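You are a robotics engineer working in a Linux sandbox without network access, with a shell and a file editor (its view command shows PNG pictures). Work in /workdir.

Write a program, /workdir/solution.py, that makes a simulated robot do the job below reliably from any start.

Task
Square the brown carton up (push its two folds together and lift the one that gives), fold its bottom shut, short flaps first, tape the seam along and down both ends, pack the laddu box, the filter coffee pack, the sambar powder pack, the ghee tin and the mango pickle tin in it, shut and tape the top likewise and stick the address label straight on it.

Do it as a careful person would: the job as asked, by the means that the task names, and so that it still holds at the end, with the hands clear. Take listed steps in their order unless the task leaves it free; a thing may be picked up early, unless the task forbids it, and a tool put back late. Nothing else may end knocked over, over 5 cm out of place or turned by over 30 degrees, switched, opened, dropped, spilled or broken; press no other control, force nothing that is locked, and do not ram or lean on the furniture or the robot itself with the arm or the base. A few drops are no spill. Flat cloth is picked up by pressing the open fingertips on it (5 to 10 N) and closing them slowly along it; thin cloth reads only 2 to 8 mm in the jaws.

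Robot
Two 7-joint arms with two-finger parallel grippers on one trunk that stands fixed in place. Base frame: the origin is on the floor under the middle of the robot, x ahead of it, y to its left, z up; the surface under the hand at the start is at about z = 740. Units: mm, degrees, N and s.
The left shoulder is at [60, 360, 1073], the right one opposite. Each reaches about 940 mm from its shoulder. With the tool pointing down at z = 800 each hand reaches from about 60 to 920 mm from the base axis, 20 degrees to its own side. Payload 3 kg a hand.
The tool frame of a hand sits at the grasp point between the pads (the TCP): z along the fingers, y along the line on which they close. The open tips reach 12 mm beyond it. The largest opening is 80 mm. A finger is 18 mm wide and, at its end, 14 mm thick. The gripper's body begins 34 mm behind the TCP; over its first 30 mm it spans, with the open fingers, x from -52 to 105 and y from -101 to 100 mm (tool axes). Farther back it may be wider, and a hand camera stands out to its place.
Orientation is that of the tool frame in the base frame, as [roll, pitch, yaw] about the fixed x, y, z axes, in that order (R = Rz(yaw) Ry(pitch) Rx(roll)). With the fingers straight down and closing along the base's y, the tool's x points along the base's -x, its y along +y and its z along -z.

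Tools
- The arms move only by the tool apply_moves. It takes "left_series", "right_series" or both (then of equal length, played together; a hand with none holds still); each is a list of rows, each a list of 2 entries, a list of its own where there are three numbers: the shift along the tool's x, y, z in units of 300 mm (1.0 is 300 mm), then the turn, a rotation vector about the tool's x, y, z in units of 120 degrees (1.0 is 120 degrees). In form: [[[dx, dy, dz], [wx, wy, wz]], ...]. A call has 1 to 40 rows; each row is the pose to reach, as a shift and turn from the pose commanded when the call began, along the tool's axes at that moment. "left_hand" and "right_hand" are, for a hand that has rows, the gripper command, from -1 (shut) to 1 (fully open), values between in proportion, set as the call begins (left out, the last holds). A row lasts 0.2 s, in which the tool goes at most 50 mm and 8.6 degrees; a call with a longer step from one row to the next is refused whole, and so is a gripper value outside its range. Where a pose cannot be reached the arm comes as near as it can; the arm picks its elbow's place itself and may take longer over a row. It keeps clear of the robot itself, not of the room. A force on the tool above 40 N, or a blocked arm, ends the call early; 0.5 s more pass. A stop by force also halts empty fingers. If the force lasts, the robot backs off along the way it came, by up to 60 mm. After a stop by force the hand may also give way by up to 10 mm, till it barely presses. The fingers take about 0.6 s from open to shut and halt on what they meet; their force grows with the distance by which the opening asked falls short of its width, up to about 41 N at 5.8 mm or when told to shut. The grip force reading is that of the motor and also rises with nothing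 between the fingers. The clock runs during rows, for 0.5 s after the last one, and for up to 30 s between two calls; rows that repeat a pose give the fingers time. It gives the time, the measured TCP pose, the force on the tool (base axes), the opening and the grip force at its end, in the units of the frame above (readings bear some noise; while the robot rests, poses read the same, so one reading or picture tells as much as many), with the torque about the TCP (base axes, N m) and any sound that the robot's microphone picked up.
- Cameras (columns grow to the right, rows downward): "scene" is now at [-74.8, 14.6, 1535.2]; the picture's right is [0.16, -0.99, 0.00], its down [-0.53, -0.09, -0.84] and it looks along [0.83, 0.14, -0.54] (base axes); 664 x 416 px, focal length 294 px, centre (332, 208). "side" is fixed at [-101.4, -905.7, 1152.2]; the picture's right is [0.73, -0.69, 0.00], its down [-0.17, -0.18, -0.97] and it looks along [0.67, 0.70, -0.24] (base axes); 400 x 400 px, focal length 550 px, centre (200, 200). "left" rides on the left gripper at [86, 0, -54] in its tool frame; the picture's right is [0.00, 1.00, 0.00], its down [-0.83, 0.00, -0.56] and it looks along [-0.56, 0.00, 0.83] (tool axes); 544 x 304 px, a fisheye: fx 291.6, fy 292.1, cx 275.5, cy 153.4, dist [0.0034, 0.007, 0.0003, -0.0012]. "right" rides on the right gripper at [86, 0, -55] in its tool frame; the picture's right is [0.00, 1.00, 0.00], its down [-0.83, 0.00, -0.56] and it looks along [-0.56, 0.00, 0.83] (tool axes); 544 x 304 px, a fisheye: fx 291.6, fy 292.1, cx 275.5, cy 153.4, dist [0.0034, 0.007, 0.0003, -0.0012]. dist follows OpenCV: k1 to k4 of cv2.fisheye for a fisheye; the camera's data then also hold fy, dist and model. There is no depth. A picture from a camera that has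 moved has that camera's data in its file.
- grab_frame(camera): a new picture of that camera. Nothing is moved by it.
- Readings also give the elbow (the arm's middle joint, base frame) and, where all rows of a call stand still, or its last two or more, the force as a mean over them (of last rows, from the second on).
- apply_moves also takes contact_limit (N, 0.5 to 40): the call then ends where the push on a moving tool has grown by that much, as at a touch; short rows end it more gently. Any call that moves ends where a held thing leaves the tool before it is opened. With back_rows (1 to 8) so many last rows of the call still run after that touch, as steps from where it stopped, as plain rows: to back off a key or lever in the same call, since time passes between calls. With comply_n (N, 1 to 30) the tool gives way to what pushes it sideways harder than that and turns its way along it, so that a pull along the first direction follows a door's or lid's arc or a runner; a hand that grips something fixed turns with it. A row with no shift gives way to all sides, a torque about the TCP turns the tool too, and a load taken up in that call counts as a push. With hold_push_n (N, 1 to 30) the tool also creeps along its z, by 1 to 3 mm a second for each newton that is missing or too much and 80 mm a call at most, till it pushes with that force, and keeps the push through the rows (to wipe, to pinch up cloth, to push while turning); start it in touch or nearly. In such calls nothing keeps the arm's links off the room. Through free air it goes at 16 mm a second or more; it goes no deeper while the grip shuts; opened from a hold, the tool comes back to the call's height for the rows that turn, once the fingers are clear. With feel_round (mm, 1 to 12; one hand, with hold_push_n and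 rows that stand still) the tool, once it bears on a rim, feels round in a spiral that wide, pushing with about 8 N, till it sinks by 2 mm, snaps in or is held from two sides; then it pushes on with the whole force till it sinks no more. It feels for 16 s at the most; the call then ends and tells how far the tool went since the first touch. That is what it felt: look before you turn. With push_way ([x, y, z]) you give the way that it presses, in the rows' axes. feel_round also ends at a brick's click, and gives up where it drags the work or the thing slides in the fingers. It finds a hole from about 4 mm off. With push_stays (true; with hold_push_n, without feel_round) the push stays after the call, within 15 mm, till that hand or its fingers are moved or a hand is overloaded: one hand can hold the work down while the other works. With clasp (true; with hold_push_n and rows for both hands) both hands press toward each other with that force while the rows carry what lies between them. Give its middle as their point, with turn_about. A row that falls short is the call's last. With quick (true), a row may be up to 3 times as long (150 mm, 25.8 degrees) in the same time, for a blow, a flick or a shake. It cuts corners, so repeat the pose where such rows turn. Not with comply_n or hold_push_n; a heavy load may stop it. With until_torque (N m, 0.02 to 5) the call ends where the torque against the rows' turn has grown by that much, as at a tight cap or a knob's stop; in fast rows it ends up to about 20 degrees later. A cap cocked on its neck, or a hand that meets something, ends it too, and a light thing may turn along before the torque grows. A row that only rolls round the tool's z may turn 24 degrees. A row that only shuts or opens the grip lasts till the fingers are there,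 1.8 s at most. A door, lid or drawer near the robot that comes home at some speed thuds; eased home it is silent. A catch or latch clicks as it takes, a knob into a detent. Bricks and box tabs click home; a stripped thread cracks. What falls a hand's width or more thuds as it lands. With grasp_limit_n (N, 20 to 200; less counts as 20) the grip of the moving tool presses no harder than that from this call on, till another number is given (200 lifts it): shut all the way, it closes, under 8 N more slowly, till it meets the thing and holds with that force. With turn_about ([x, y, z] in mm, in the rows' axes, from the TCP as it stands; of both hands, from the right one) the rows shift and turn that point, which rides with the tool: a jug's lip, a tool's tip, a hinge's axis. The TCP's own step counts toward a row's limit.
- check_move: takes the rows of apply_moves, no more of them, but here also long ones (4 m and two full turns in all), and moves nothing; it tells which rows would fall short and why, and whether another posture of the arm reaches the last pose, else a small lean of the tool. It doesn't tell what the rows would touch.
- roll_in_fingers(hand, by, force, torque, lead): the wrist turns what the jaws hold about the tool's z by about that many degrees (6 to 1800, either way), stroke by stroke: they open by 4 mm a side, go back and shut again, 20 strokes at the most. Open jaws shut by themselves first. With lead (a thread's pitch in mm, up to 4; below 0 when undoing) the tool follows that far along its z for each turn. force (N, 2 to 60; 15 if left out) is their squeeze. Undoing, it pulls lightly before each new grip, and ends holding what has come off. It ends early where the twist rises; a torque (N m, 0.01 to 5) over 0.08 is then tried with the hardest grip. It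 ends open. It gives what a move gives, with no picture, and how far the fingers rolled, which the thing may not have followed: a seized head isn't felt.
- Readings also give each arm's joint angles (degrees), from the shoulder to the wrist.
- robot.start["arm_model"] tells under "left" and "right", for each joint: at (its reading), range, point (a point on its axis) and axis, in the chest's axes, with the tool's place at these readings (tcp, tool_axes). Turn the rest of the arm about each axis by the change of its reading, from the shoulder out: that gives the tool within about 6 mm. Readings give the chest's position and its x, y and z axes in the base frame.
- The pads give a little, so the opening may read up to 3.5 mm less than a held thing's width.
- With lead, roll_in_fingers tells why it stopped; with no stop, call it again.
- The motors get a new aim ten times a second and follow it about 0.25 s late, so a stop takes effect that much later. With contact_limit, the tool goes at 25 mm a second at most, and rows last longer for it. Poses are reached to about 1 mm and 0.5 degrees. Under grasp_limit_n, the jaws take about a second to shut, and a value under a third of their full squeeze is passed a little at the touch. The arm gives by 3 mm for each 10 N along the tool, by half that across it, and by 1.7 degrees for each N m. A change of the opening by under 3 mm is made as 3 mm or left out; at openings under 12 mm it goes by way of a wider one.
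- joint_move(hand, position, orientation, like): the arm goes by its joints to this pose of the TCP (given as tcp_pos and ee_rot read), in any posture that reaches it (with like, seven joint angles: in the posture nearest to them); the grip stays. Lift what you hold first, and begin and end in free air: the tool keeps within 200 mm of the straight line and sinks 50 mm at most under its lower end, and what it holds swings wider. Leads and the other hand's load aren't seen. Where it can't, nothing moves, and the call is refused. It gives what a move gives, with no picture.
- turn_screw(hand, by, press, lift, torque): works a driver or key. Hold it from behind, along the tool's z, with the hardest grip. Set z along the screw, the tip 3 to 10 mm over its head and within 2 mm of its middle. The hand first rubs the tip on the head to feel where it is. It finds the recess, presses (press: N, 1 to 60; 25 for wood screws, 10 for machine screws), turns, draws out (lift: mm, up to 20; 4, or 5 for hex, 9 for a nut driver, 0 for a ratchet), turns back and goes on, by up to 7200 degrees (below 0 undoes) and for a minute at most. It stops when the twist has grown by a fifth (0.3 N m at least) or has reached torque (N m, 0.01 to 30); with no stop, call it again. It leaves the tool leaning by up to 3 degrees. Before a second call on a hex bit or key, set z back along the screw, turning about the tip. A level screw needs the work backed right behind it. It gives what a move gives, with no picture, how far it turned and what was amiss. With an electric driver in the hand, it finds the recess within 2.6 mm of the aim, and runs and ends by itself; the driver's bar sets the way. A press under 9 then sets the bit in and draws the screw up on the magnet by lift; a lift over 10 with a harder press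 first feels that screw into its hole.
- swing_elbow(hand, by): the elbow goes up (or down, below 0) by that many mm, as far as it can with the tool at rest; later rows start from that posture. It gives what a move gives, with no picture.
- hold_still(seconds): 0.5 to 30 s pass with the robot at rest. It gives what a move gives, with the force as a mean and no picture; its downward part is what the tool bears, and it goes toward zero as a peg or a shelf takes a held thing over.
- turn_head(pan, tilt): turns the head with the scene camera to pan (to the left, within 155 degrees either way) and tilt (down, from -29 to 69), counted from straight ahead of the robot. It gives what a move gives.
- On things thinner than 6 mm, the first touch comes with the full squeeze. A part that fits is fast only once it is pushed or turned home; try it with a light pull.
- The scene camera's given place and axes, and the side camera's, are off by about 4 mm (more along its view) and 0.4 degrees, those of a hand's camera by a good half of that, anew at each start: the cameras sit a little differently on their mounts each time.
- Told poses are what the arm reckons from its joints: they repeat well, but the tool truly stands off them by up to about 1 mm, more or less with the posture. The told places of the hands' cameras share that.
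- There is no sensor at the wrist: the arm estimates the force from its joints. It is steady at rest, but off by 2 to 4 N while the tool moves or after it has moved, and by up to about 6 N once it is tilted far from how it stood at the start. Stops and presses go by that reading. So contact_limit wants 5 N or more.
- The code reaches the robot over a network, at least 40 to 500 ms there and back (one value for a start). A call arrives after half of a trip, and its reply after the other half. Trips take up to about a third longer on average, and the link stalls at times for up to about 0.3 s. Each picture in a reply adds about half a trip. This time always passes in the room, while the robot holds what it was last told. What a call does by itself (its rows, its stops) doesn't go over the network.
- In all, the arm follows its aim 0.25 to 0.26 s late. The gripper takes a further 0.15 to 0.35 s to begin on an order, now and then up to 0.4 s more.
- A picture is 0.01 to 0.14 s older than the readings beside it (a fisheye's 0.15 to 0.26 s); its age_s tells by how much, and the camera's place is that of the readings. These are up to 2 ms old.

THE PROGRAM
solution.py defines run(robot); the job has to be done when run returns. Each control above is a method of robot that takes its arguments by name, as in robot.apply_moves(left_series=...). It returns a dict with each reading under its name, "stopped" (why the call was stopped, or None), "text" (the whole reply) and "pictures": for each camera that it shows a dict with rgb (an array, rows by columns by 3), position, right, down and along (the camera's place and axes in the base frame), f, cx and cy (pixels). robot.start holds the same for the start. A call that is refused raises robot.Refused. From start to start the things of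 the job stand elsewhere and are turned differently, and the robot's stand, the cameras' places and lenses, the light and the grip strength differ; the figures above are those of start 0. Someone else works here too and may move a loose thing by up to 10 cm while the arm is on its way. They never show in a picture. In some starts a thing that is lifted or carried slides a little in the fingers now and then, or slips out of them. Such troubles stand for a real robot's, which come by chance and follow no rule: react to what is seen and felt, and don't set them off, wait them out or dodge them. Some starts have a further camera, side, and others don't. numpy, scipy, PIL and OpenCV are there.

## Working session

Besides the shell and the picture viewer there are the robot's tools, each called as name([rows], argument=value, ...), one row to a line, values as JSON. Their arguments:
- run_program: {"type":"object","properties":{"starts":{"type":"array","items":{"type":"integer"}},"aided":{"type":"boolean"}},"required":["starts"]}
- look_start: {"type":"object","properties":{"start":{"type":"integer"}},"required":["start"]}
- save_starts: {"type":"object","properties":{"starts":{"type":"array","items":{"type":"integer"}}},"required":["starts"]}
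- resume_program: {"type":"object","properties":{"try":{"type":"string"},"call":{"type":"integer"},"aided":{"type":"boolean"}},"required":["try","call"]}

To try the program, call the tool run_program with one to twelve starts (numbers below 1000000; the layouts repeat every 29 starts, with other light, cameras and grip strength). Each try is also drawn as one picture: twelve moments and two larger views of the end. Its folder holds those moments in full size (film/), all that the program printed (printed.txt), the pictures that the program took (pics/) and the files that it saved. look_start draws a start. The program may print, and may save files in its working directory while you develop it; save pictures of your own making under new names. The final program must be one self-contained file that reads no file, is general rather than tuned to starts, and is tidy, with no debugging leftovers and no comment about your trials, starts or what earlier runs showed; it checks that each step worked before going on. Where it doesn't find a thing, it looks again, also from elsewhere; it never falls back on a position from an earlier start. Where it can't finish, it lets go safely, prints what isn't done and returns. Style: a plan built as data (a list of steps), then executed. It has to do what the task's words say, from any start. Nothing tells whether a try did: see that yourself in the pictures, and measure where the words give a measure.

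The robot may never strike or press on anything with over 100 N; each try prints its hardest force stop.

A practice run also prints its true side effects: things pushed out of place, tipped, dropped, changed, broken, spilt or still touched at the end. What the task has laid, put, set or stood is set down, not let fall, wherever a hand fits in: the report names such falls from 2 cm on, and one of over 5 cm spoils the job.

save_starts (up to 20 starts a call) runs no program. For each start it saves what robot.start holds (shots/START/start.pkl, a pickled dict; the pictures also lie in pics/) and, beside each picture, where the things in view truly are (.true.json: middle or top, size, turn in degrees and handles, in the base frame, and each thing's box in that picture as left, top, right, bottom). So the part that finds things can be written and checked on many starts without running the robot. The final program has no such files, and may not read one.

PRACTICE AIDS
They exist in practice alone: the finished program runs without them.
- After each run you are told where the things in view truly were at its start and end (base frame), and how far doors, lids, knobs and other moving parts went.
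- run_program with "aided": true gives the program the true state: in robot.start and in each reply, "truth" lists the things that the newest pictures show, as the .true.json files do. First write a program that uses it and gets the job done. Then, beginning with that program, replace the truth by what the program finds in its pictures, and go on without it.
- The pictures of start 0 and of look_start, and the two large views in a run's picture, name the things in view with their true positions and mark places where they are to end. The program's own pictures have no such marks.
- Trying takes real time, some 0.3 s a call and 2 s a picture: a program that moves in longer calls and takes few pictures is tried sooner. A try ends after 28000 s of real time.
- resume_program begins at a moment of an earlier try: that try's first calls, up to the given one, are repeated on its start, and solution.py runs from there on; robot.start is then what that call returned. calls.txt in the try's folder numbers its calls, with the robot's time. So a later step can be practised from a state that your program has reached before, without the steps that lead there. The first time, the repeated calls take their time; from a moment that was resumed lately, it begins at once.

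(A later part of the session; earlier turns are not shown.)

View /workdir/v/a.png

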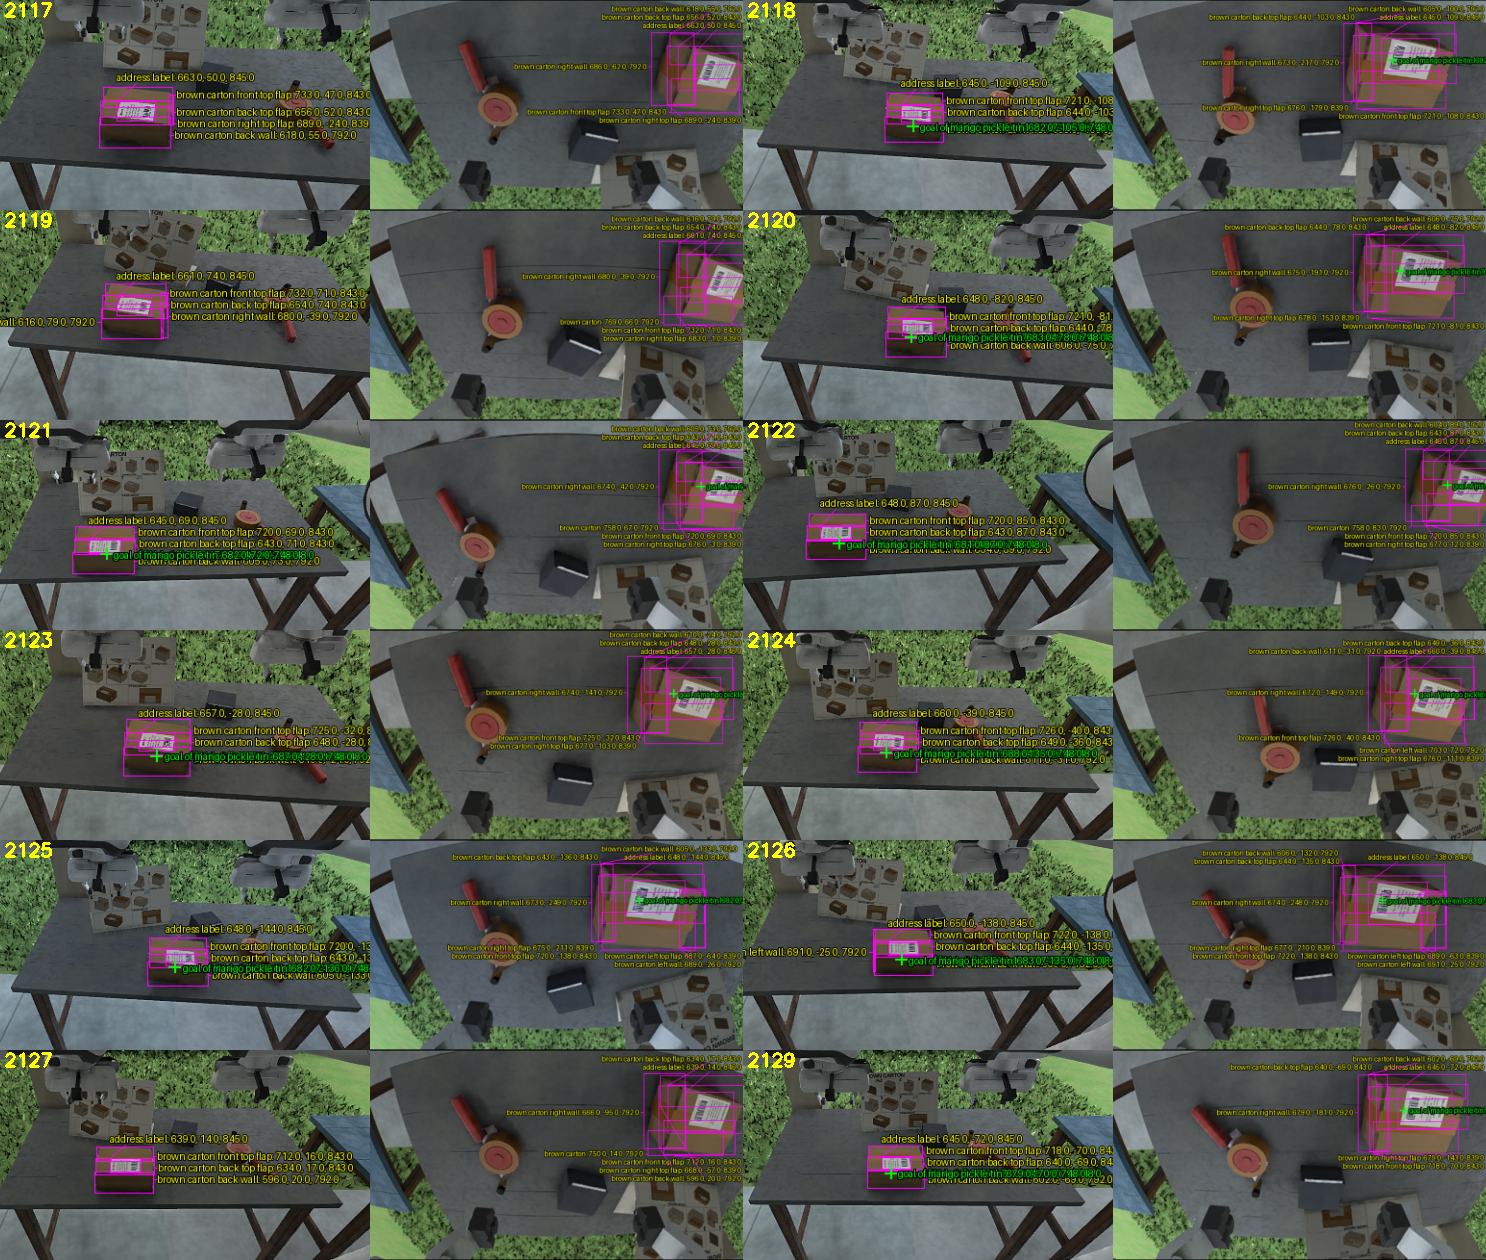

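View /workdir/v/t1.png

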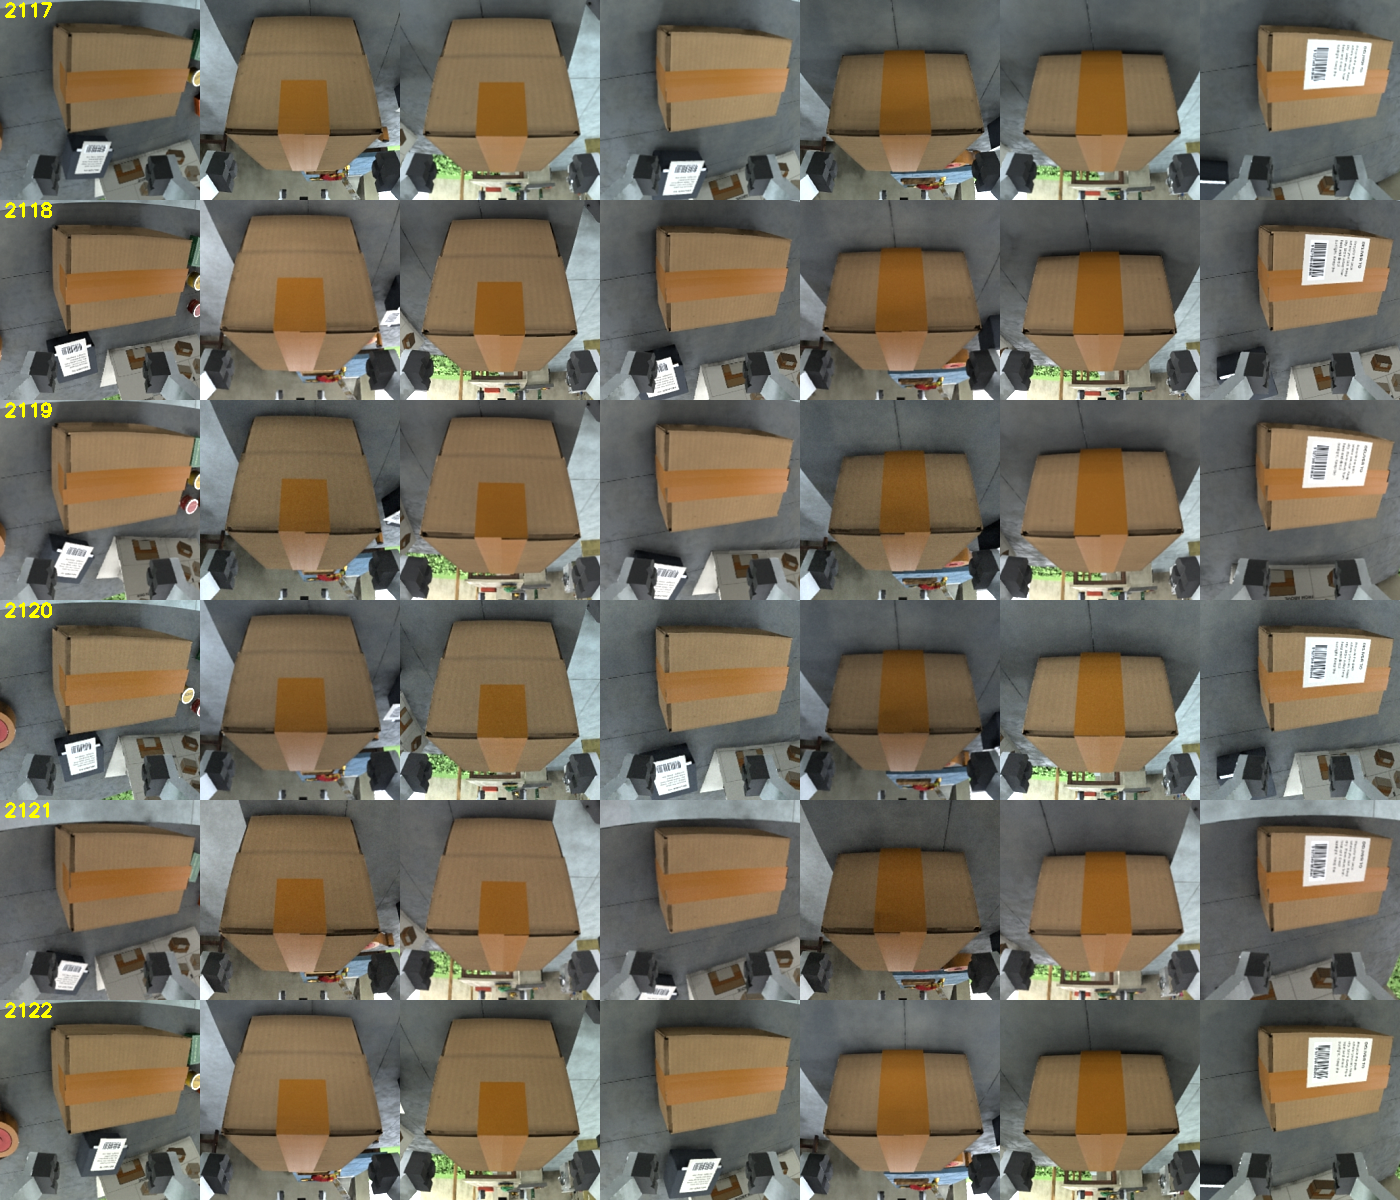

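View /workdir/v/t2.png

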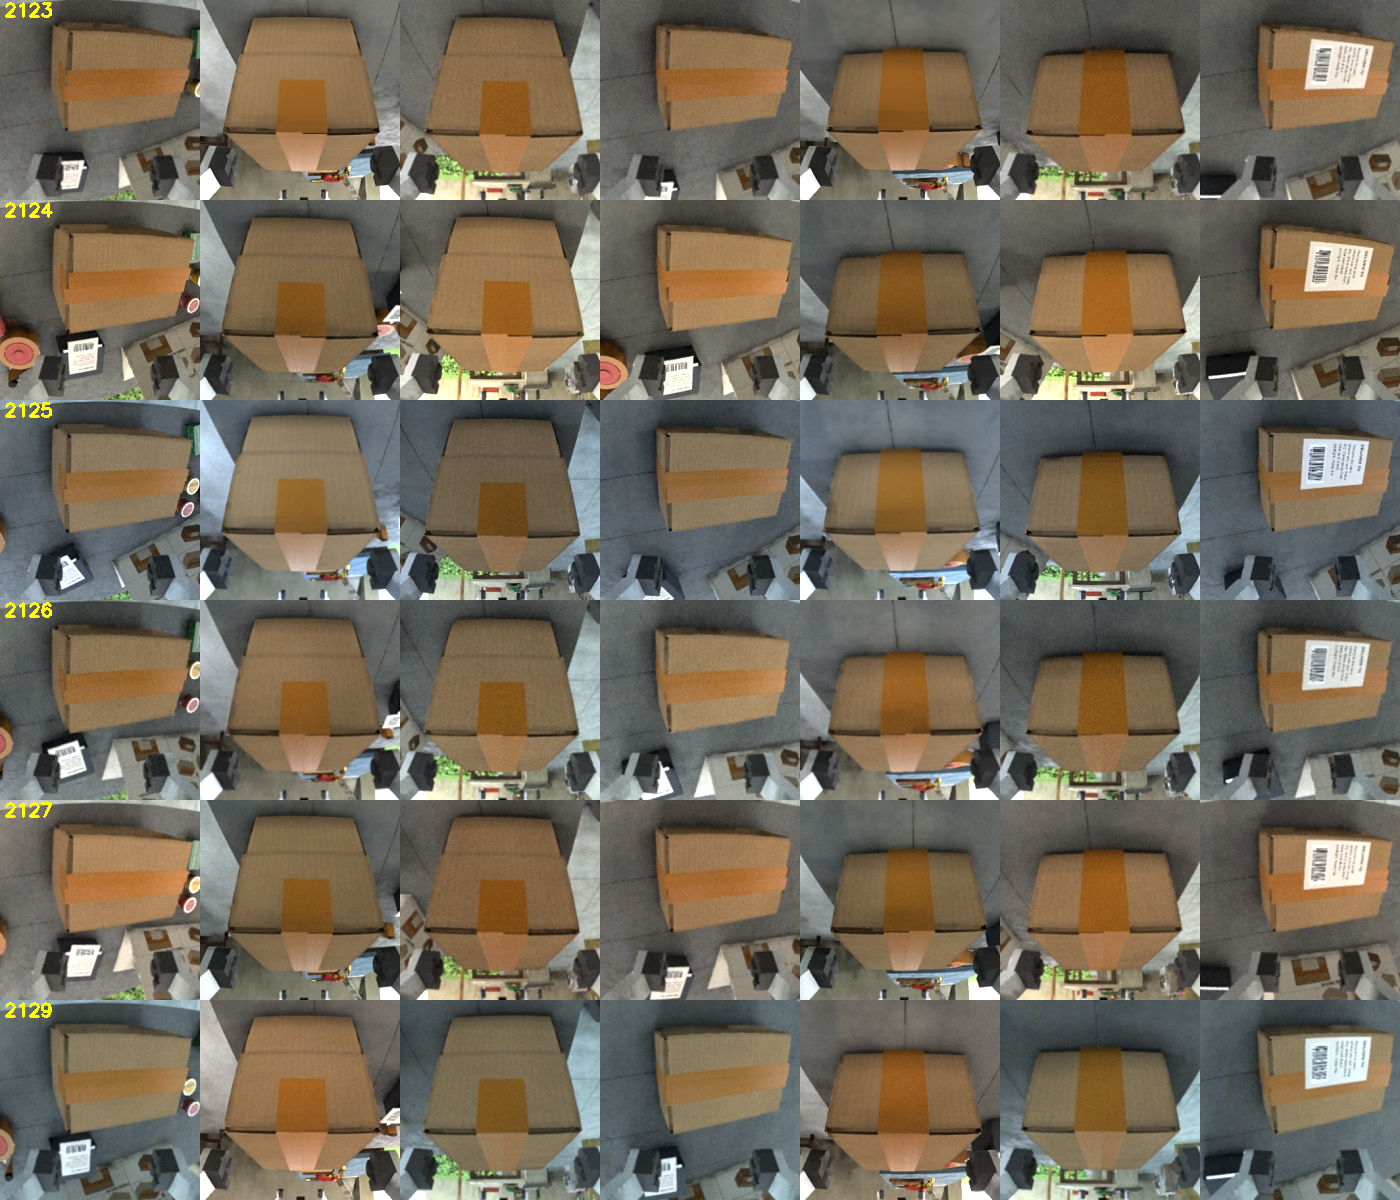

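```bash
cd /workdir && sed -n 1,700p solution.py | cut -c1-170 | head -c 29500
```

```text
"""Square a flat carton up, tape its bottom, pack it, tape its top and label it.

Lengths are in mm, angles in degrees. PLAN, near the end, lists the steps.
"""
from contextlib import suppress
from typing import NamedTuple

import cv2
import numpy as np
from scipy.optimize import minimize
from scipy.spatial.transform import Rotation

# ------------------------------------------------------------------ geometry

X, Y, Z = np.eye(3)
HANDS = ("left", "right")
TABLE = 740.0


class Trouble(Exception):
    """A step did not do what it should."""


class Lost(Trouble):
    """A thing is not where it was last seen."""

    def __init__(self, name, shapes):
        super().__init__(f"the {name} is not to be seen at its place")
        self.sought = {name: shapes}


def vec(*values):
    return np.array(values, float)


def unit(v):
    return np.asarray(v, float) / np.linalg.norm(v)


def sin(degrees):
    return np.sin(np.radians(degrees))


def cos(degrees):
    return np.cos(np.radians(degrees))


def wrap(degrees, period=360):
    return (degrees + period / 2) % period - period / 2


def rot(axis, degrees):
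    return Rotation.from_rotvec(unit(axis) * np.radians(degrees)).as_matrix()


def axes(z, x):
    """The orientation with this z axis and about this x axis."""
    z = unit(z)
    x = unit(x - np.dot(x, z) * z)
    return np.column_stack([x, np.cross(z, x), z])


def turn_between(a, b):
    """The rotation vector, in degrees and in the axes of a, that leads from a to b."""
    return np.degrees(Rotation.from_matrix(a.T @ b).as_rotvec())


class Pose(NamedTuple):
    p: np.ndarray
    R: np.ndarray

    def __matmul__(self, other):
        return Pose(self.at(other.p), self.R @ other.R)

    def at(self, points):
        return self.p + np.asarray(points, float) @ self.R.T

    def local(self, points):
        return (np.asarray(points, float) - self.p) @ self.R

    def inverse(self):
        return Pose(-self.p @ self.R, self.R.T)

    def moved(self, x=0, y=0, z=0):
        return Pose(self.p + vec(x, y, z), self.R)

    def level(self, z):
        return Pose(vec(self.p[0], self.p[1], z), self.R)

    def towards(self, other, share):
        turn = np.radians(turn_between(self.R, other.R)) * share
        return Pose(self.p + (other.p - self.p) * share, self.R @ Rotation.from_rotvec(turn).as_matrix())

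    def gap(self, other):
        return np.linalg.norm(self.p - other.p), np.linalg.norm(turn_between(self.R, other.R))

    @property
    def yaw(self):
        return np.degrees(np.arctan2(self.R[1, 0], self.R[0, 0]))


def spot(x, y, yaw=0, z=TABLE):
    """An upright frame, by default on the table."""
    return Pose(vec(x, y, z), rot(Z, yaw))


def block(xs, ys, zs):
    return np.array([(x, y, z) for x in xs for y in ys for z in zs], float)


def drum(x, y, radius, zs):
    return np.array([(x + radius * cos(a), y + radius * sin(a), z) for a in range(0, 360, 15) for z in zs])


DOWN = axes(-Z, -X)  # the fingers down, the hand's camera toward the robot
CAMERA_FAR = axes(-Z, X)

# -------------------------------------------------------------------- vision


def ramp(value, low, high):
    return np.clip((value - low) / (high - low), 0, 1)


class Colour(NamedTuple):
    """A range of hues with a least saturation; with white, very bright grey counts too."""
    hues: tuple
    saturation: float
    white: float = 0.0

    def share(self, hsv):
        hue, saturation, value = cv2.split(hsv)
        low, high = self.hues
        inside = (high - low) / 2 - np.abs(wrap(hue - (low + high) / 2))
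        tinted = ramp(inside, -4, 4) * ramp(saturation / self.saturation, 0.5, 1.5) * ramp(value, 0.12, 0.25)
        return np.maximum(tinted, self.white * ramp(value, 1.4, 2.0) * ramp(saturation, 0.4, 0.25))


CARD = Colour((25, 38), 0.2)
RED = Colour((-9, 9), 0.15)
ROLL = Colour((-9, 36), 0.2)
PAPER = Colour((0, -20), 1.0, white=1.0)


class Picture:
    """A camera's picture, scaled so that the table is grey with a brightness of 1."""

    def __init__(self, data, hidden=(), grey=None):
        self.eye = np.array(data["position"], float)
        self.axes = np.array([data["right"], data["down"], data["along"]], float)
        self.focal = vec(data["f"], data.get("fy", data["f"]))
        self.middle = vec(data["cx"], data["cy"])
        self.dist = data["dist"] if data.get("model") == "fisheye" else None
        rgb = np.asarray(data["rgb"], np.float32)
        self.clear = np.ones(rgb.shape[:2], np.uint8)
        for solid in hidden:
            if ((solid - self.eye) @ self.axes[2]).min() > 0:
                cv2.fillConvexPoly(self.clear, cv2.convexHull(self.project(solid).astype(np.int32)), 0)
        self.grey = self.table_colour(rgb) if grey is None else grey
        self.rgb = rgb / self.grey

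    def project(self, points):
        local = (points - self.eye) @ self.axes.T
        radius = np.hypot(local[..., 0], local[..., 1]) + 1e-9
        angle = np.arctan2(radius, local[..., 2])
        if self.dist is None:
            stretch = np.tan(np.minimum(angle, 1.5))
        else:
            stretch = angle * np.polyval([*self.dist[::-1], 1], angle ** 2)
        return self.middle + self.focal * local[..., :2] * (stretch / radius)[..., None]

    def sample(self, points, image=None):
        """The colours at a grid of points, and which of the points are in view."""
        pixels = self.project(points).astype(np.float32)
        colours = cv2.remap(self.rgb if image is None else image, pixels, None, cv2.INTER_LINEAR)
        return colours, cv2.remap(self.clear.astype(np.float32), pixels, None, cv2.INTER_LINEAR) > 0.99

    def table_colour(self, rgb):
        colours, seen = self.sample(block(range(580, 1000, 6), range(-600, 300, 6), [TABLE])[None], rgb)
        logs = np.log(colours[seen] + 1)
        tints = logs - logs.mean(1, keepdims=True)
        alike = np.ones(len(logs), bool)
        for width in (0.2, 0.1, 0.06):
            alike = np.linalg.norm(tints - np.median(tints[alike], 0), axis=1) < width
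        return np.exp(np.median(tints[alike], 0) + np.median(logs[alike])).astype(np.float32)


class Overhead:
    """A picture cast on a level plane: a square map about a centre, step mm to the pixel."""

    def __init__(self, picture, centre, reach, step):
        self.eye, self.step = picture.eye, step
        self.corner = centre - vec(reach, reach, 0)
        ticks = np.arange(0, 2 * reach, step)
        self.points = self.corner + np.dstack([*np.meshgrid(ticks, ticks), np.zeros((len(ticks),) * 2)])
        rgb, self.seen = picture.sample(self.points)
        self.hsv = cv2.cvtColor(rgb, cv2.COLOR_RGB2HSV)

    def outline(self, solids):
        """The mask of the pixels that these convex solids cover."""
        mask = np.zeros(self.seen.shape, np.uint8)
        for solid in solids:
            rays = solid - self.eye
            cast = self.eye + rays * ((self.corner[2] - self.eye[2]) / np.minimum(rays[:, 2:], -20))
            pixels = np.round((cast - self.corner)[:, :2] / self.step * 16).astype(np.int32)
            cv2.fillConvexPoly(mask, cv2.convexHull(pixels), 1, shift=4)
        return mask


class Shape(NamedTuple):
    """How a thing looks: parts(*joints) lists its convex solids, each with its colour."""
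    parts: object
    reach: float
    height: float
    least_match: float
    joints: tuple = ()
    symmetry: float = 180


class Sighting(NamedTuple):
    frame: Pose
    joints: tuple
    match: float
    seen: float
    pictures: list


def climb(score, start, steps):
    """Maximise score, starting anew with ever smaller steps."""
    best = np.array(start, float)
    for size in (1, -0.4, 0.15):
        simplex = np.vstack([np.zeros(len(best)), np.eye(len(best)) * size])
        options = {"initial_simplex": simplex, "xatol": abs(size) / 12, "fatol": np.inf}
        best = best + steps * minimize(lambda shift: -score(best + steps * shift), simplex[0],
                                       method="Nelder-Mead", options=options).x
    return best


def fit(pictures, shape, guess, margin=40, step=1.0):
    """Slide, turn and bend the shape from a guess until its outline best covers its colours."""
    centre = guess.at(vec(0, 0, shape.height))
    maps = [Overhead(picture, centre, shape.reach + margin, step) for picture in pictures]
    colours = {colour for colour, _ in shape.parts(*shape.joints)}
    lettering = np.ones((2 * round(2 / step) + 1,) * 2)
    evidence = [(view, colour,
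                 view.seen * (2 * cv2.morphologyEx(colour.share(view.hsv), cv2.MORPH_CLOSE, lettering) - 1))
                for view in maps for colour in colours]

    def masks(values):
        frame, parts = spot(*values[:3], guess.p[2]), shape.parts(*values[3:])
        for view, colour, votes in evidence:
            yield view, votes, view.outline([frame.at(solid) for own, solid in parts if own == colour])

    def score(values):
        return sum(float(votes[mask > 0].sum()) for _, votes, mask in masks(values))

    stride = 8 * step
    values = climb(score, [*guess.p[:2], guess.yaw, *shape.joints],
                   vec(stride, stride, min(8, 60 * stride / shape.reach), *[12] * len(shape.joints)))
    inner, outer, seen = [], [], []
    blur, band = (np.ones((2 * round(width / step) + 1,) * 2, np.uint8) for width in (4, 11))
    for view, votes, mask in masks(values):
        inner.append(votes[(mask > 0) & view.seen])
        outer.append(votes[(cv2.dilate(mask, band) > cv2.dilate(mask, blur)) & view.seen])
        seen.append(len(inner[-1]) / max(1, mask.sum()))
    inner, outer = np.concatenate(inner), np.concatenate(outer)
    match = (inner.mean() - outer.mean()) / 2 if len(inner) and len(outer) else 0.0
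    seen = np.reshape(seen, (len(maps), -1)).min(1).max()
    frame = spot(*values[:3], guess.p[2])
    if shape.symmetry == 360:  # its first part tells which way it points, so that part has to be there
        colour, solid = shape.parts(*values[3:])[0]
        pointer = np.concatenate([votes[view.outline([frame.at(solid)]) > 0]
                                  for view, own, votes in evidence if own == colour])
        match *= pointer.sum() > -0.2 * len(pointer)
    return Sighting(frame, tuple(values[3:]), match, seen, pictures)


def patches(picture, shape):
    """Frames on the table under the patches of the shape's first colour, the largest first."""
    colour, solid = shape.parts(*shape.joints)[0]
    one_way = shape.symmetry == 360
    view = Overhead(picture, vec(780, -260, TABLE + shape.height), 790, 2.0)
    on_table = view.seen & (np.abs(view.points[..., 0] - 770) < 260)
    share = (colour if colour == PAPER else colour._replace(white=0)).share(view.hsv)
    mask = cv2.morphologyEx(((share > 0.5) & on_table).astype(np.uint8), cv2.MORPH_CLOSE, np.ones((3, 3)))
    mask = cv2.morphologyEx(mask, cv2.MORPH_OPEN, np.ones((4, 4)))
    contours = cv2.findContours(mask, cv2.RETR_EXTERNAL, cv2.CHAIN_APPROX_SIMPLE)[0]
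    found = []
    for contour in sorted(contours, key=cv2.contourArea, reverse=True):
        middle, _, yaw = cv2.minAreaRect(contour)
        if 0.04 < cv2.contourArea(contour) * (view.step / shape.reach) ** 2 < 5:
            found.append([spot(*(view.corner[:2] + vec(*middle) * view.step), yaw + turn)
                          @ spot(-solid[:, 0].mean() * one_way, 0, 0, 0) for turn in range(0, 180 + 180 * one_way, 90)])
    return sum(found[:4], [])


def recognise(pictures, shape, guess=None):
    """The sighting of the shape near the guess, or else anywhere on the table; None if there is none."""
    fine = float(np.clip(shape.reach / 200, 0.5, 1))

    def best_of(seeds):
        rough = [fit(pictures, shape, seed, 110, 3 * fine) for seed in seeds]
        if rough:
            best = max(rough, key=lambda found: found.match * min(1, found.seen / 0.8))
            found = fit(pictures, shape._replace(joints=best.joints), best.frame, 30, fine)
            if found.match > shape.least_match and found.seen > 0.5:
                return found._replace(frame=spot(*found.frame.p[:2], wrap(found.frame.yaw, shape.symmetry),
                                                 found.frame.p[2]))
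        return None

    if guess is not None and (found := best_of([guess])):
        if np.linalg.norm(found.frame.p - guess.p) < 30 and abs(wrap(found.frame.yaw - guess.yaw, shape.symmetry)) < 20:
            return found
    return best_of([guess] * (guess is not None) + [seed for picture in pictures for seed in patches(picture, shape)])

# -------------------------------------------------------------------- things
# A carton's frame has x across it, away from the robot, and y along its seam.

HALF_WIDTH, HALF_LENGTH, FLAP = 77, 112, 75
UPRIGHT_RIM, UPTURNED_RIM = 103.0, 176.5
FEEDER_HEIGHT = 75


class Good(NamedTuple):
    """A thing to pack, its place in the carton, and how the hand leans and slants to get it there."""
    name: str
    size: tuple
    colour: Colour
    place: tuple
    lean: float
    slant: float
    lift: float

    @property
    def round(self):
        return self.size[0] == self.size[1]

    @property
    def shape(self):
        length, width, height = self.size
        solid = (drum(0, 0, width / 2, (0, height)) if self.round
                 else block((-length / 2, length / 2), (-width / 2, width / 2), (0, height)))
        return Shape(lambda: [(self.colour, solid)], length / 2 + 20, height, 0.6, symmetry=15 if self.round else 180)


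GOODS = (
    Good("laddu box", (110, 55, 35), Colour((-32, -7), 0.15, 0.8), (6, -43, 0), 20, 20, 6),
    Good("filter coffee pack", (90, 50, 36), Colour((115, 170), 0.09, 0.8), (6, 38, 0), 20, -16, 8),
    Good("sambar powder pack", (85, 50, 30), Colour((7, 26), 0.2, 0.8), (6, 38, 36), 17, -12, 2),
    Good("ghee tin", (54, 54, 40), Colour((35, 58), 0.2, 1.0), (-24, -43, 35), 5, 8, 2),
    Good("mango pickle tin", (54, 54, 40), Colour((-8, 9), 0.15, 1.0), (34, -43, 35), 25, 10, 4),
)


def flat_parts():
    return [(CARD, block((-125.5, 125.5), (-185, 185), (0, 9)))]


def tube_parts(skew):
    """The squared carton on its side, its top skew mm to the left of its bottom."""
    return [(CARD, np.vstack([block((-125.5, 125.5), (-113, 113), (0,)),
                              block((-125.5, 125.5), (skew - 113, skew + 113), (156,))]))]


def carton_parts(rim, near=None, far=None, right=None, left=None):
    """The standing carton, shut or with its upper flaps leaning outward by these angles."""
    if near is None:
        return [(CARD, block((-79, 79), (-114, 114), (0, rim + 2)))]
    solids = [block((-79, 79), (-114, 114), (0, rim))] * (rim == UPRIGHT_RIM)
    for side, long, short in ((-1, near, right), (1, far, left)):
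        solids += [vec(side * HALF_WIDTH, 0, 0) + block((-2, 2), (-112, 112), (0, rim)),
                   vec(0, side * HALF_LENGTH, 0) + block((-77, 77), (-2, 2), (0, rim - 4)),
                   vec(side * HALF_WIDTH, 0, rim) + block((-2, 2), (-110, 110), (0, FLAP)) @ rot(Y, side * long).T,
                   vec(0, side * HALF_LENGTH, rim - 4) + block((-73, 73), (-2, 2), (0, FLAP)) @ rot(X, -side * short).T]
    return [(CARD, solid) for solid in solids]


def gun_parts():
    """The tape gun on its side: handle, roll and hub, about the place where it is gripped."""
    return [(RED, block((-117.5, 12), (-12, 12), (12, 46))),
            (ROLL, drum(71, 26, 55.5, (5.5, 52.5))),
            (RED, drum(71, 26, 36, (52,)))]


def flipped_gun_parts():
    """The tape gun on its other side: its grey plate hides all but the handle and a segment of the roll."""
    roll = drum(69, -26, 55.5, (50,))
    return [(RED, block((-117.5, -9), (-12, 12), (10, 34))), (ROLL, roll[roll[:, 1] < -39])]


def gun_on_edge_parts(pitch):
    """The tape gun standing on its roll, its nose pitch degrees below level."""
    turn = rot(Y, np.clip(pitch, -35, 41)) @ rot(X, -90)
    stance = Pose(vec(71, 0, 55.5) - turn @ vec(71, 26, 29), turn)
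    parts = gun_parts()[:2] + [(ROLL, np.vstack([drum(178, -33, 13, (5, 53)), drum(71, 26, 13, (5, 53))]))]
    return [(colour, stance.at(solid)) for colour, solid in parts]


def label_shape(height):
    return Shape(lambda: [(PAPER, block((-57, 57), (-38, 38), (height,)))], 70, height, 0.4)


FLAT = Shape(flat_parts, 230, 9, 0.68)
TUBE = Shape(tube_parts, 200, 156, 0.7, joints=(0,))
UPTURNED_OPEN = Shape(lambda: carton_parts(UPTURNED_RIM, 0, 0, 0, 0), 220, UPTURNED_RIM + FLAP, 0.55)
UPTURNED_HALF_SHUT = Shape(lambda: carton_parts(UPTURNED_RIM, 0, 0, -90, -90), 220, UPTURNED_RIM, 0.5)
UPTURNED_SHUT = Shape(lambda: carton_parts(UPTURNED_RIM), 200, UPTURNED_RIM, 0.6)
UPRIGHT_OPEN = Shape(lambda: carton_parts(UPRIGHT_RIM, 0, 0, 0, 0), 200, UPRIGHT_RIM + FLAP, 0.55)
UPRIGHT_SPREAD = Shape(lambda *flaps: carton_parts(UPRIGHT_RIM, *flaps), 220, UPRIGHT_RIM + 40, 0.45, (50,) * 4)
UPRIGHT_SHUT = Shape(lambda: carton_parts(UPRIGHT_RIM), 180, UPRIGHT_RIM, 0.6)
TAPE_GUN = Shape(gun_parts, 150, 40, 0.71, symmetry=360)
FLIPPED_GUN = Shape(flipped_gun_parts, 150, 40, 0.6, symmetry=360)
GUN_ON_EDGE = Shape(gun_on_edge_parts, 150, 40, 0.7, joints=(-5,), symmetry=360)
FALLEN_GUN = [TAPE_GUN, FLIPPED_GUN, GUN_ON_EDGE]
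LABEL = label_shape(FEEDER_HEIGHT)
STUCK_LABEL = label_shape(UPRIGHT_RIM + 2)

# --------------------------------------------------------------------- robot

HOME = {"left": Pose(vec(600, 130, 1150), DOWN), "right": Pose(vec(600, -340, 1150), DOWN)}
ASIDE = Pose(vec(600, 480, 1150), DOWN)
HOME_JOINTS = {"left": [20, 4, 3, 101, 0, 74, 23], "right": [2, -4, 0, 111, 0, 72, 2]}
SHOULDER = {"left": vec(60, 360, 1073), "right": vec(60, -360, 1073)}
CAMERA_PLACE = vec(86, 0, -54.5)
HAND_SOLIDS = [block((-33, 33), (-106, 106), (-30, -110)), block((-56, 104), (-22, 22), (-30, -90)),
               drum(0, 0, 52, (-100, -200))]
HAND_OUTLINE = np.vstack([block((-33, 33), np.linspace(-106, 106, 9), (-34,)),
                          block((-56, 70, 104), (-22, 22), (-34,))])


class Body:
    """The robot, moved along poses that are given in the base frame."""

    def __init__(self, robot):
        self.robot = robot
        self.reply = robot.start
        self.aim = {hand: self.pose(hand) for hand in HANDS}
        self.grey = {}

    def pose(self, hand):
        turn = Rotation.from_euler("xyz", self.reply[hand + "_ee_rot"], degrees=True)
        return Pose(vec(*self.reply[hand + "_tcp_pos"]), turn.as_matrix())

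    def width(self, hand):
        return self.reply[hand + "_grip_width"]

    def heard(self, sound):
        return any(line.startswith("heard") and sound in line for line in self.reply["text"].splitlines())

    def move(self, left=None, right=None, jaws=None, mm=40, deg=8, hold=0, **options):
        """Take each hand through its pose or list of poses, by at most mm and deg a row.

        jaws is the opening of the hands that move, or one for each by name.
        Tells whether a contact_limit was met; any other stop is trouble.
        """
        ways = {hand: [self.aim[hand]] + (way if isinstance(way, list) else [way])
                for hand, way in zip(HANDS, (left, right)) if way is not None}
        legs = max(len(way) for way in ways.values())
        ways = {hand: way + way[-1:] * (legs - len(way)) for hand, way in ways.items()}
        rows = []
        for leg in range(1, legs):
            gaps = np.array([way[leg - 1].gap(way[leg]) for way in ways.values()])
            count = max(1, int(np.ceil((gaps / (mm, deg)).max() - 1e-6)))
            rows += [{hand: way[leg - 1].towards(way[leg], (i + 1) / count) for hand, way in ways.items()}
                     for i in range(count)]
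        rows += rows[-1:] * hold
        if jaws is not None:
            openings = jaws if isinstance(jaws, dict) else dict.fromkeys(ways, jaws)
            options.update({hand + "_hand": float(opening) / 40 - 1 for hand, opening in openings.items()})
        for first in range(0, len(rows), 40):
            if self.play(rows[first:first + 40], options):
                return True
        return False

    def play(self, rows, options):
        series = {}
        for hand in rows[0]:
            origin = self.aim[hand]
            series[hand + "_series"] = [[(origin.local(row[hand].p) / 300).tolist(),
                                         (turn_between(origin.R, row[hand].R) / 120).tolist()] for row in rows]
        self.reply = self.robot.apply_moves(**series, **options)
        self.aim.update(rows[-1])
        stopped = self.reply["stopped"]
        short = [hand for hand in rows[0] if max(np.divide(self.aim[hand].gap(self.pose(hand)), (25, 12))) > 1]
        if stopped or short:
            self.aim = {hand: self.pose(hand) for hand in HANDS}
        if stopped and "contact_limit" not in options:
            raise Trouble(f"the arm stopped: {stopped}")
        if short and not stopped:
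            raise Trouble(f"the {short[0]} hand fell short of its pose")
        return bool(stopped)

    def move_both(self, frame, pairs, **options):
        """Take both hands through pairs of poses that are given in a frame."""
        return self.move(*([frame @ pair[i] for pair in pairs] for i in (0, 1)), **options)

    def grip(self, hand, opening, hold=3, **options):
        self.move(**{hand: self.aim[hand]}, jaws=opening, hold=hold, **options)

    def drag(self, hand, pose, *shifts):
        """Lower the fingertips on a thing at about this pose, press, slide it by level shifts and rise."""
        self.move(**{hand: pose.moved(z=-4)}, mm=5, contact_limit=6)
        pose = self.aim[hand]
        with suppress(Trouble):
            self.move(**{hand: [pose] * 3 + [pose.moved(*shift) for shift in shifts]}, mm=8,
                      hold_push_n=10, push_way=(-pose.R[2]).tolist())
        self.aim[hand] = self.pose(hand)
        self.move(**{hand: [self.aim[hand].moved(z=40), aloft(hand, self.aim[hand])]}, mm=25)
        self.take_stock(hand)

    def take_stock(self, hand):
        """With the hand in free air: a stop or a hard push may have shifted the pose that the robot counts from."""
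        if max(np.divide(self.aim[hand].gap(self.pose(hand)), (3, 1.2))) > 1:
            self.aim[hand] = self.pose(hand)

    def go_home(self, *hands):
        """Bring raised hands to their rest and their usual posture, first the one that reaches farther across."""
        for hand in sorted(hands or HANDS, key=lambda hand: (self.aim[hand].p - HOME[hand].p)[1] / SHOULDER[hand][1]):
            euler = Rotation.from_matrix(HOME[hand].R).as_euler("xyz", degrees=True)
            self.reply = self.robot.joint_move(hand=hand, position=HOME[hand].p.tolist(),
                                               orientation=euler.tolist(), like=HOME_JOINTS[hand])
            self.aim[hand] = HOME[hand]
            if self.reply["stopped"]:
                self.aim[hand] = self.pose(hand)
                raise Trouble(f"the arm stopped: {self.reply['stopped']}")

    def picture(self, camera, hidden=()):
        """A new picture in which both hands and these solids are masked out."""
        data = self.robot.grab_frame(camera=camera)["pictures"][camera]
        hidden = list(hidden)
        for hand in HANDS:
            half = self.width(hand) / 2
            finger = np.vstack([block((-13, 13), (half - 3, half + 18), (-9, 15)),
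                                block((-15, 15), (half + 3, half + 32), (-34,))])
            solids = [finger, finger * (1, -1, 1)] + HAND_SOLIDS * (hand != camera)
            hidden += [self.pose(hand).at(solid) for solid in solids]
        picture = Picture(data, hidden, self.grey.get(camera))
        self.grey[camera] = picture.grey
        return picture


def reach_of(hand, frame):
    """How far a place is from a hand's shoulder, and in which direction."""
    x, y, _ = frame.p - SHOULDER[hand]
    return np.hypot(x, y), np.degrees(np.arctan2(y, x))


def overreach(hand, pose):
    """How far a pose lies beyond the arm's easy reach; the wrist is 207 mm behind the TCP and 88 mm off its axis."""
    x, y, z = pose.local(SHOULDER[hand])
    return max(0, np.hypot(np.hypot(x, y) - 88, z + 207) - 702)


def drawn_in(hand, pose):
    """The pose, moved level toward the shoulder as far as the arm needs."""
    inward = rot(Z, reach_of(hand, pose)[1]) @ -X
    for _ in range(4):
        pose = pose.moved(*overreach(hand, pose) * inward)
    return pose


def leaning_out(hand, pose):
    """The pose with the fingers pointed away from the shoulder as far as the arm needs."""
    hinge = rot(Z, reach_of(hand, pose)[1]) @ -Y
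    leaning = [Pose(pose.p, rot(hinge, lean) @ pose.R) for lean in range(0, 51, 5)]
    return min(leaning, key=lambda pose: overreach(hand, pose))


def aloft(hand, pose):
    return drawn_in(hand, pose.level(970))


def viewing(target, distance, heading=0, slant=24, bank=0):
    """The pose from which a hand's camera sees the target, slant degrees off the vertical."""
    turn = rot(Z, heading) @ rot(X, bank) @ rot(Y, 30 - slant)
    eye = target + turn @ vec(-sin(30), 0, cos(30)) * distance
    return Pose(eye - turn @ DOWN @ CAMERA_PLACE, turn @ DOWN)


def touching(turn, finger, point, normal):
    """The pose in which the fingertip, at finger along the tool's y, touches a plane at a point."""
    depth = np.abs(turn.T @ normal) @ (9, 7, 7)
    return Pose(point + normal * depth - turn @ vec(0, finger, 5), turn)


def turn_camera_far(body, hand):
    """Roll the hand the way that its wrist allows."""
    if body.aim[hand].R[0, 0] < 0:
        side = 1 if hand == "left" else -1
        body.move(**{hand: Pose(HOME[hand].p + vec(30, 40 * side, -100), rot(Z, -90 * side) @ DOWN)})


def pressing_on(hand, top, twist=0):
    """The pose with the fingertips on a point, the camera on their far side unless twisted from there."""
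    outward = rot(Z, reach_of(hand, Pose(top, DOWN))[1] + twist)
    return touching(leaning_out(hand, Pose(top, outward @ CAMERA_FAR)).R, 0, top, Z)


def drag_by_top(body, hand, pressing, shift):
    """Slide a thing over the table with the fingertips on its top."""
    turn_camera_far(body, hand)
    body.move(**{hand: [aloft(hand, pressing), drawn_in(hand, pressing.moved(z=40))]}, jaws=20)
    body.drag(hand, pressing, shift)

# ------------------------------------------------------------------- looking

FLAT_SPOT = spot(672, -160, -10)
BOTTOM_SPOT = spot(658, -182, -4)
WORK_SPOT = spot(660, -190, -14)
TOP_SPOT = spot(668, -135, -2)
LOOKOUTS = [{hand: pose.moved(*shift) for hand, pose in HOME.items()}
            for shift in ((0, 0, 0), (-70, -130, 30), (-60, -260, 0), (70, 110, 0))]
LOOKOUTS.append({"left": HOME["left"], "right": drawn_in("right", viewing(vec(810, -500, TABLE), 420, -90))})


class Held(NamedTuple):
    """A thing in a hand, its width in the jaws, and the hand's pose that puts it back."""
    name: str
    width: float
    origin: Pose


class Job:
    """The robot and what is known of the work."""

    def __init__(self, robot):
        self.body = Body(robot)
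        self.places = {}  # where each thing was last seen
        self.shapes = {}  # and how it looked
        self.holding = {}  # what each hand holds
        self.dropped = {}  # what has slipped out, and where it had been taken from
        self.missed = set()  # the things that the jaws did not get round
        self.taped = set()  # the heights of the taped seams

    def pictures(self, cameras, sought):
        """New pictures in which to look for things. The gun's hub looks like a tin, so it is masked out."""
        gun = self.places.get("tape gun")
        hidden = [] if gun is None or "tape gun" in sought else [gun.at(solid) for _, solid in gun_parts()]
        return [self.body.picture(camera, hidden) for camera in cameras]

    def make_out(self, name, shapes, groups, guess=None):
        """The best sighting of a thing, in any of its shapes and any of these groups of pictures, if there is one."""
        sightings = [(found, shape) for pictures in groups for shape in shapes
                     if (found := recognise(pictures, shape, guess))]
        if not sightings:
            return None
        found, shape = max(sightings, key=lambda pair: pair[0].match * pair[0].seen)
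        self.places[name], self.shapes[name] = found.frame, shape
        return found


def search_table(job, sought):
    """Find things from above, going on to further lookouts; sought lists by name the shapes that each may show."""
    body, missing = job.body, sorted(sought)
    body.go_home()
    for index, lookout in enumerate(LOOKOUTS):
        body.move(**lookout, jaws=80)
        singly = [[picture] for picture in job.pictures(HANDS + ("scene",) * (index > 2), sought)]
        missing = [name for name in missing if not job.make_out(name, sought[name], singly)]
        if not missing:
            return
    raise Trouble("cannot find the " + " or the ".join(missing))


def sight(job, name, shapes, views):
    """Look at a thing from views(its frame), a pose for each hand by name, following it if it has moved."""
    body = job.body
    for _ in range(4):
        expected = job.places[name]
        poses = {hand: drawn_in(hand, pose) for hand, pose in views(expected).items()}
        body.move(**poses)
        for hand in poses:
            body.take_stock(hand)
        found = job.make_out(name, shapes, [job.pictures(poses, [name])], expected)
        if found is None:
            break
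        if np.linalg.norm(found.frame.p - expected.p) < 30:
            return found
    r
```

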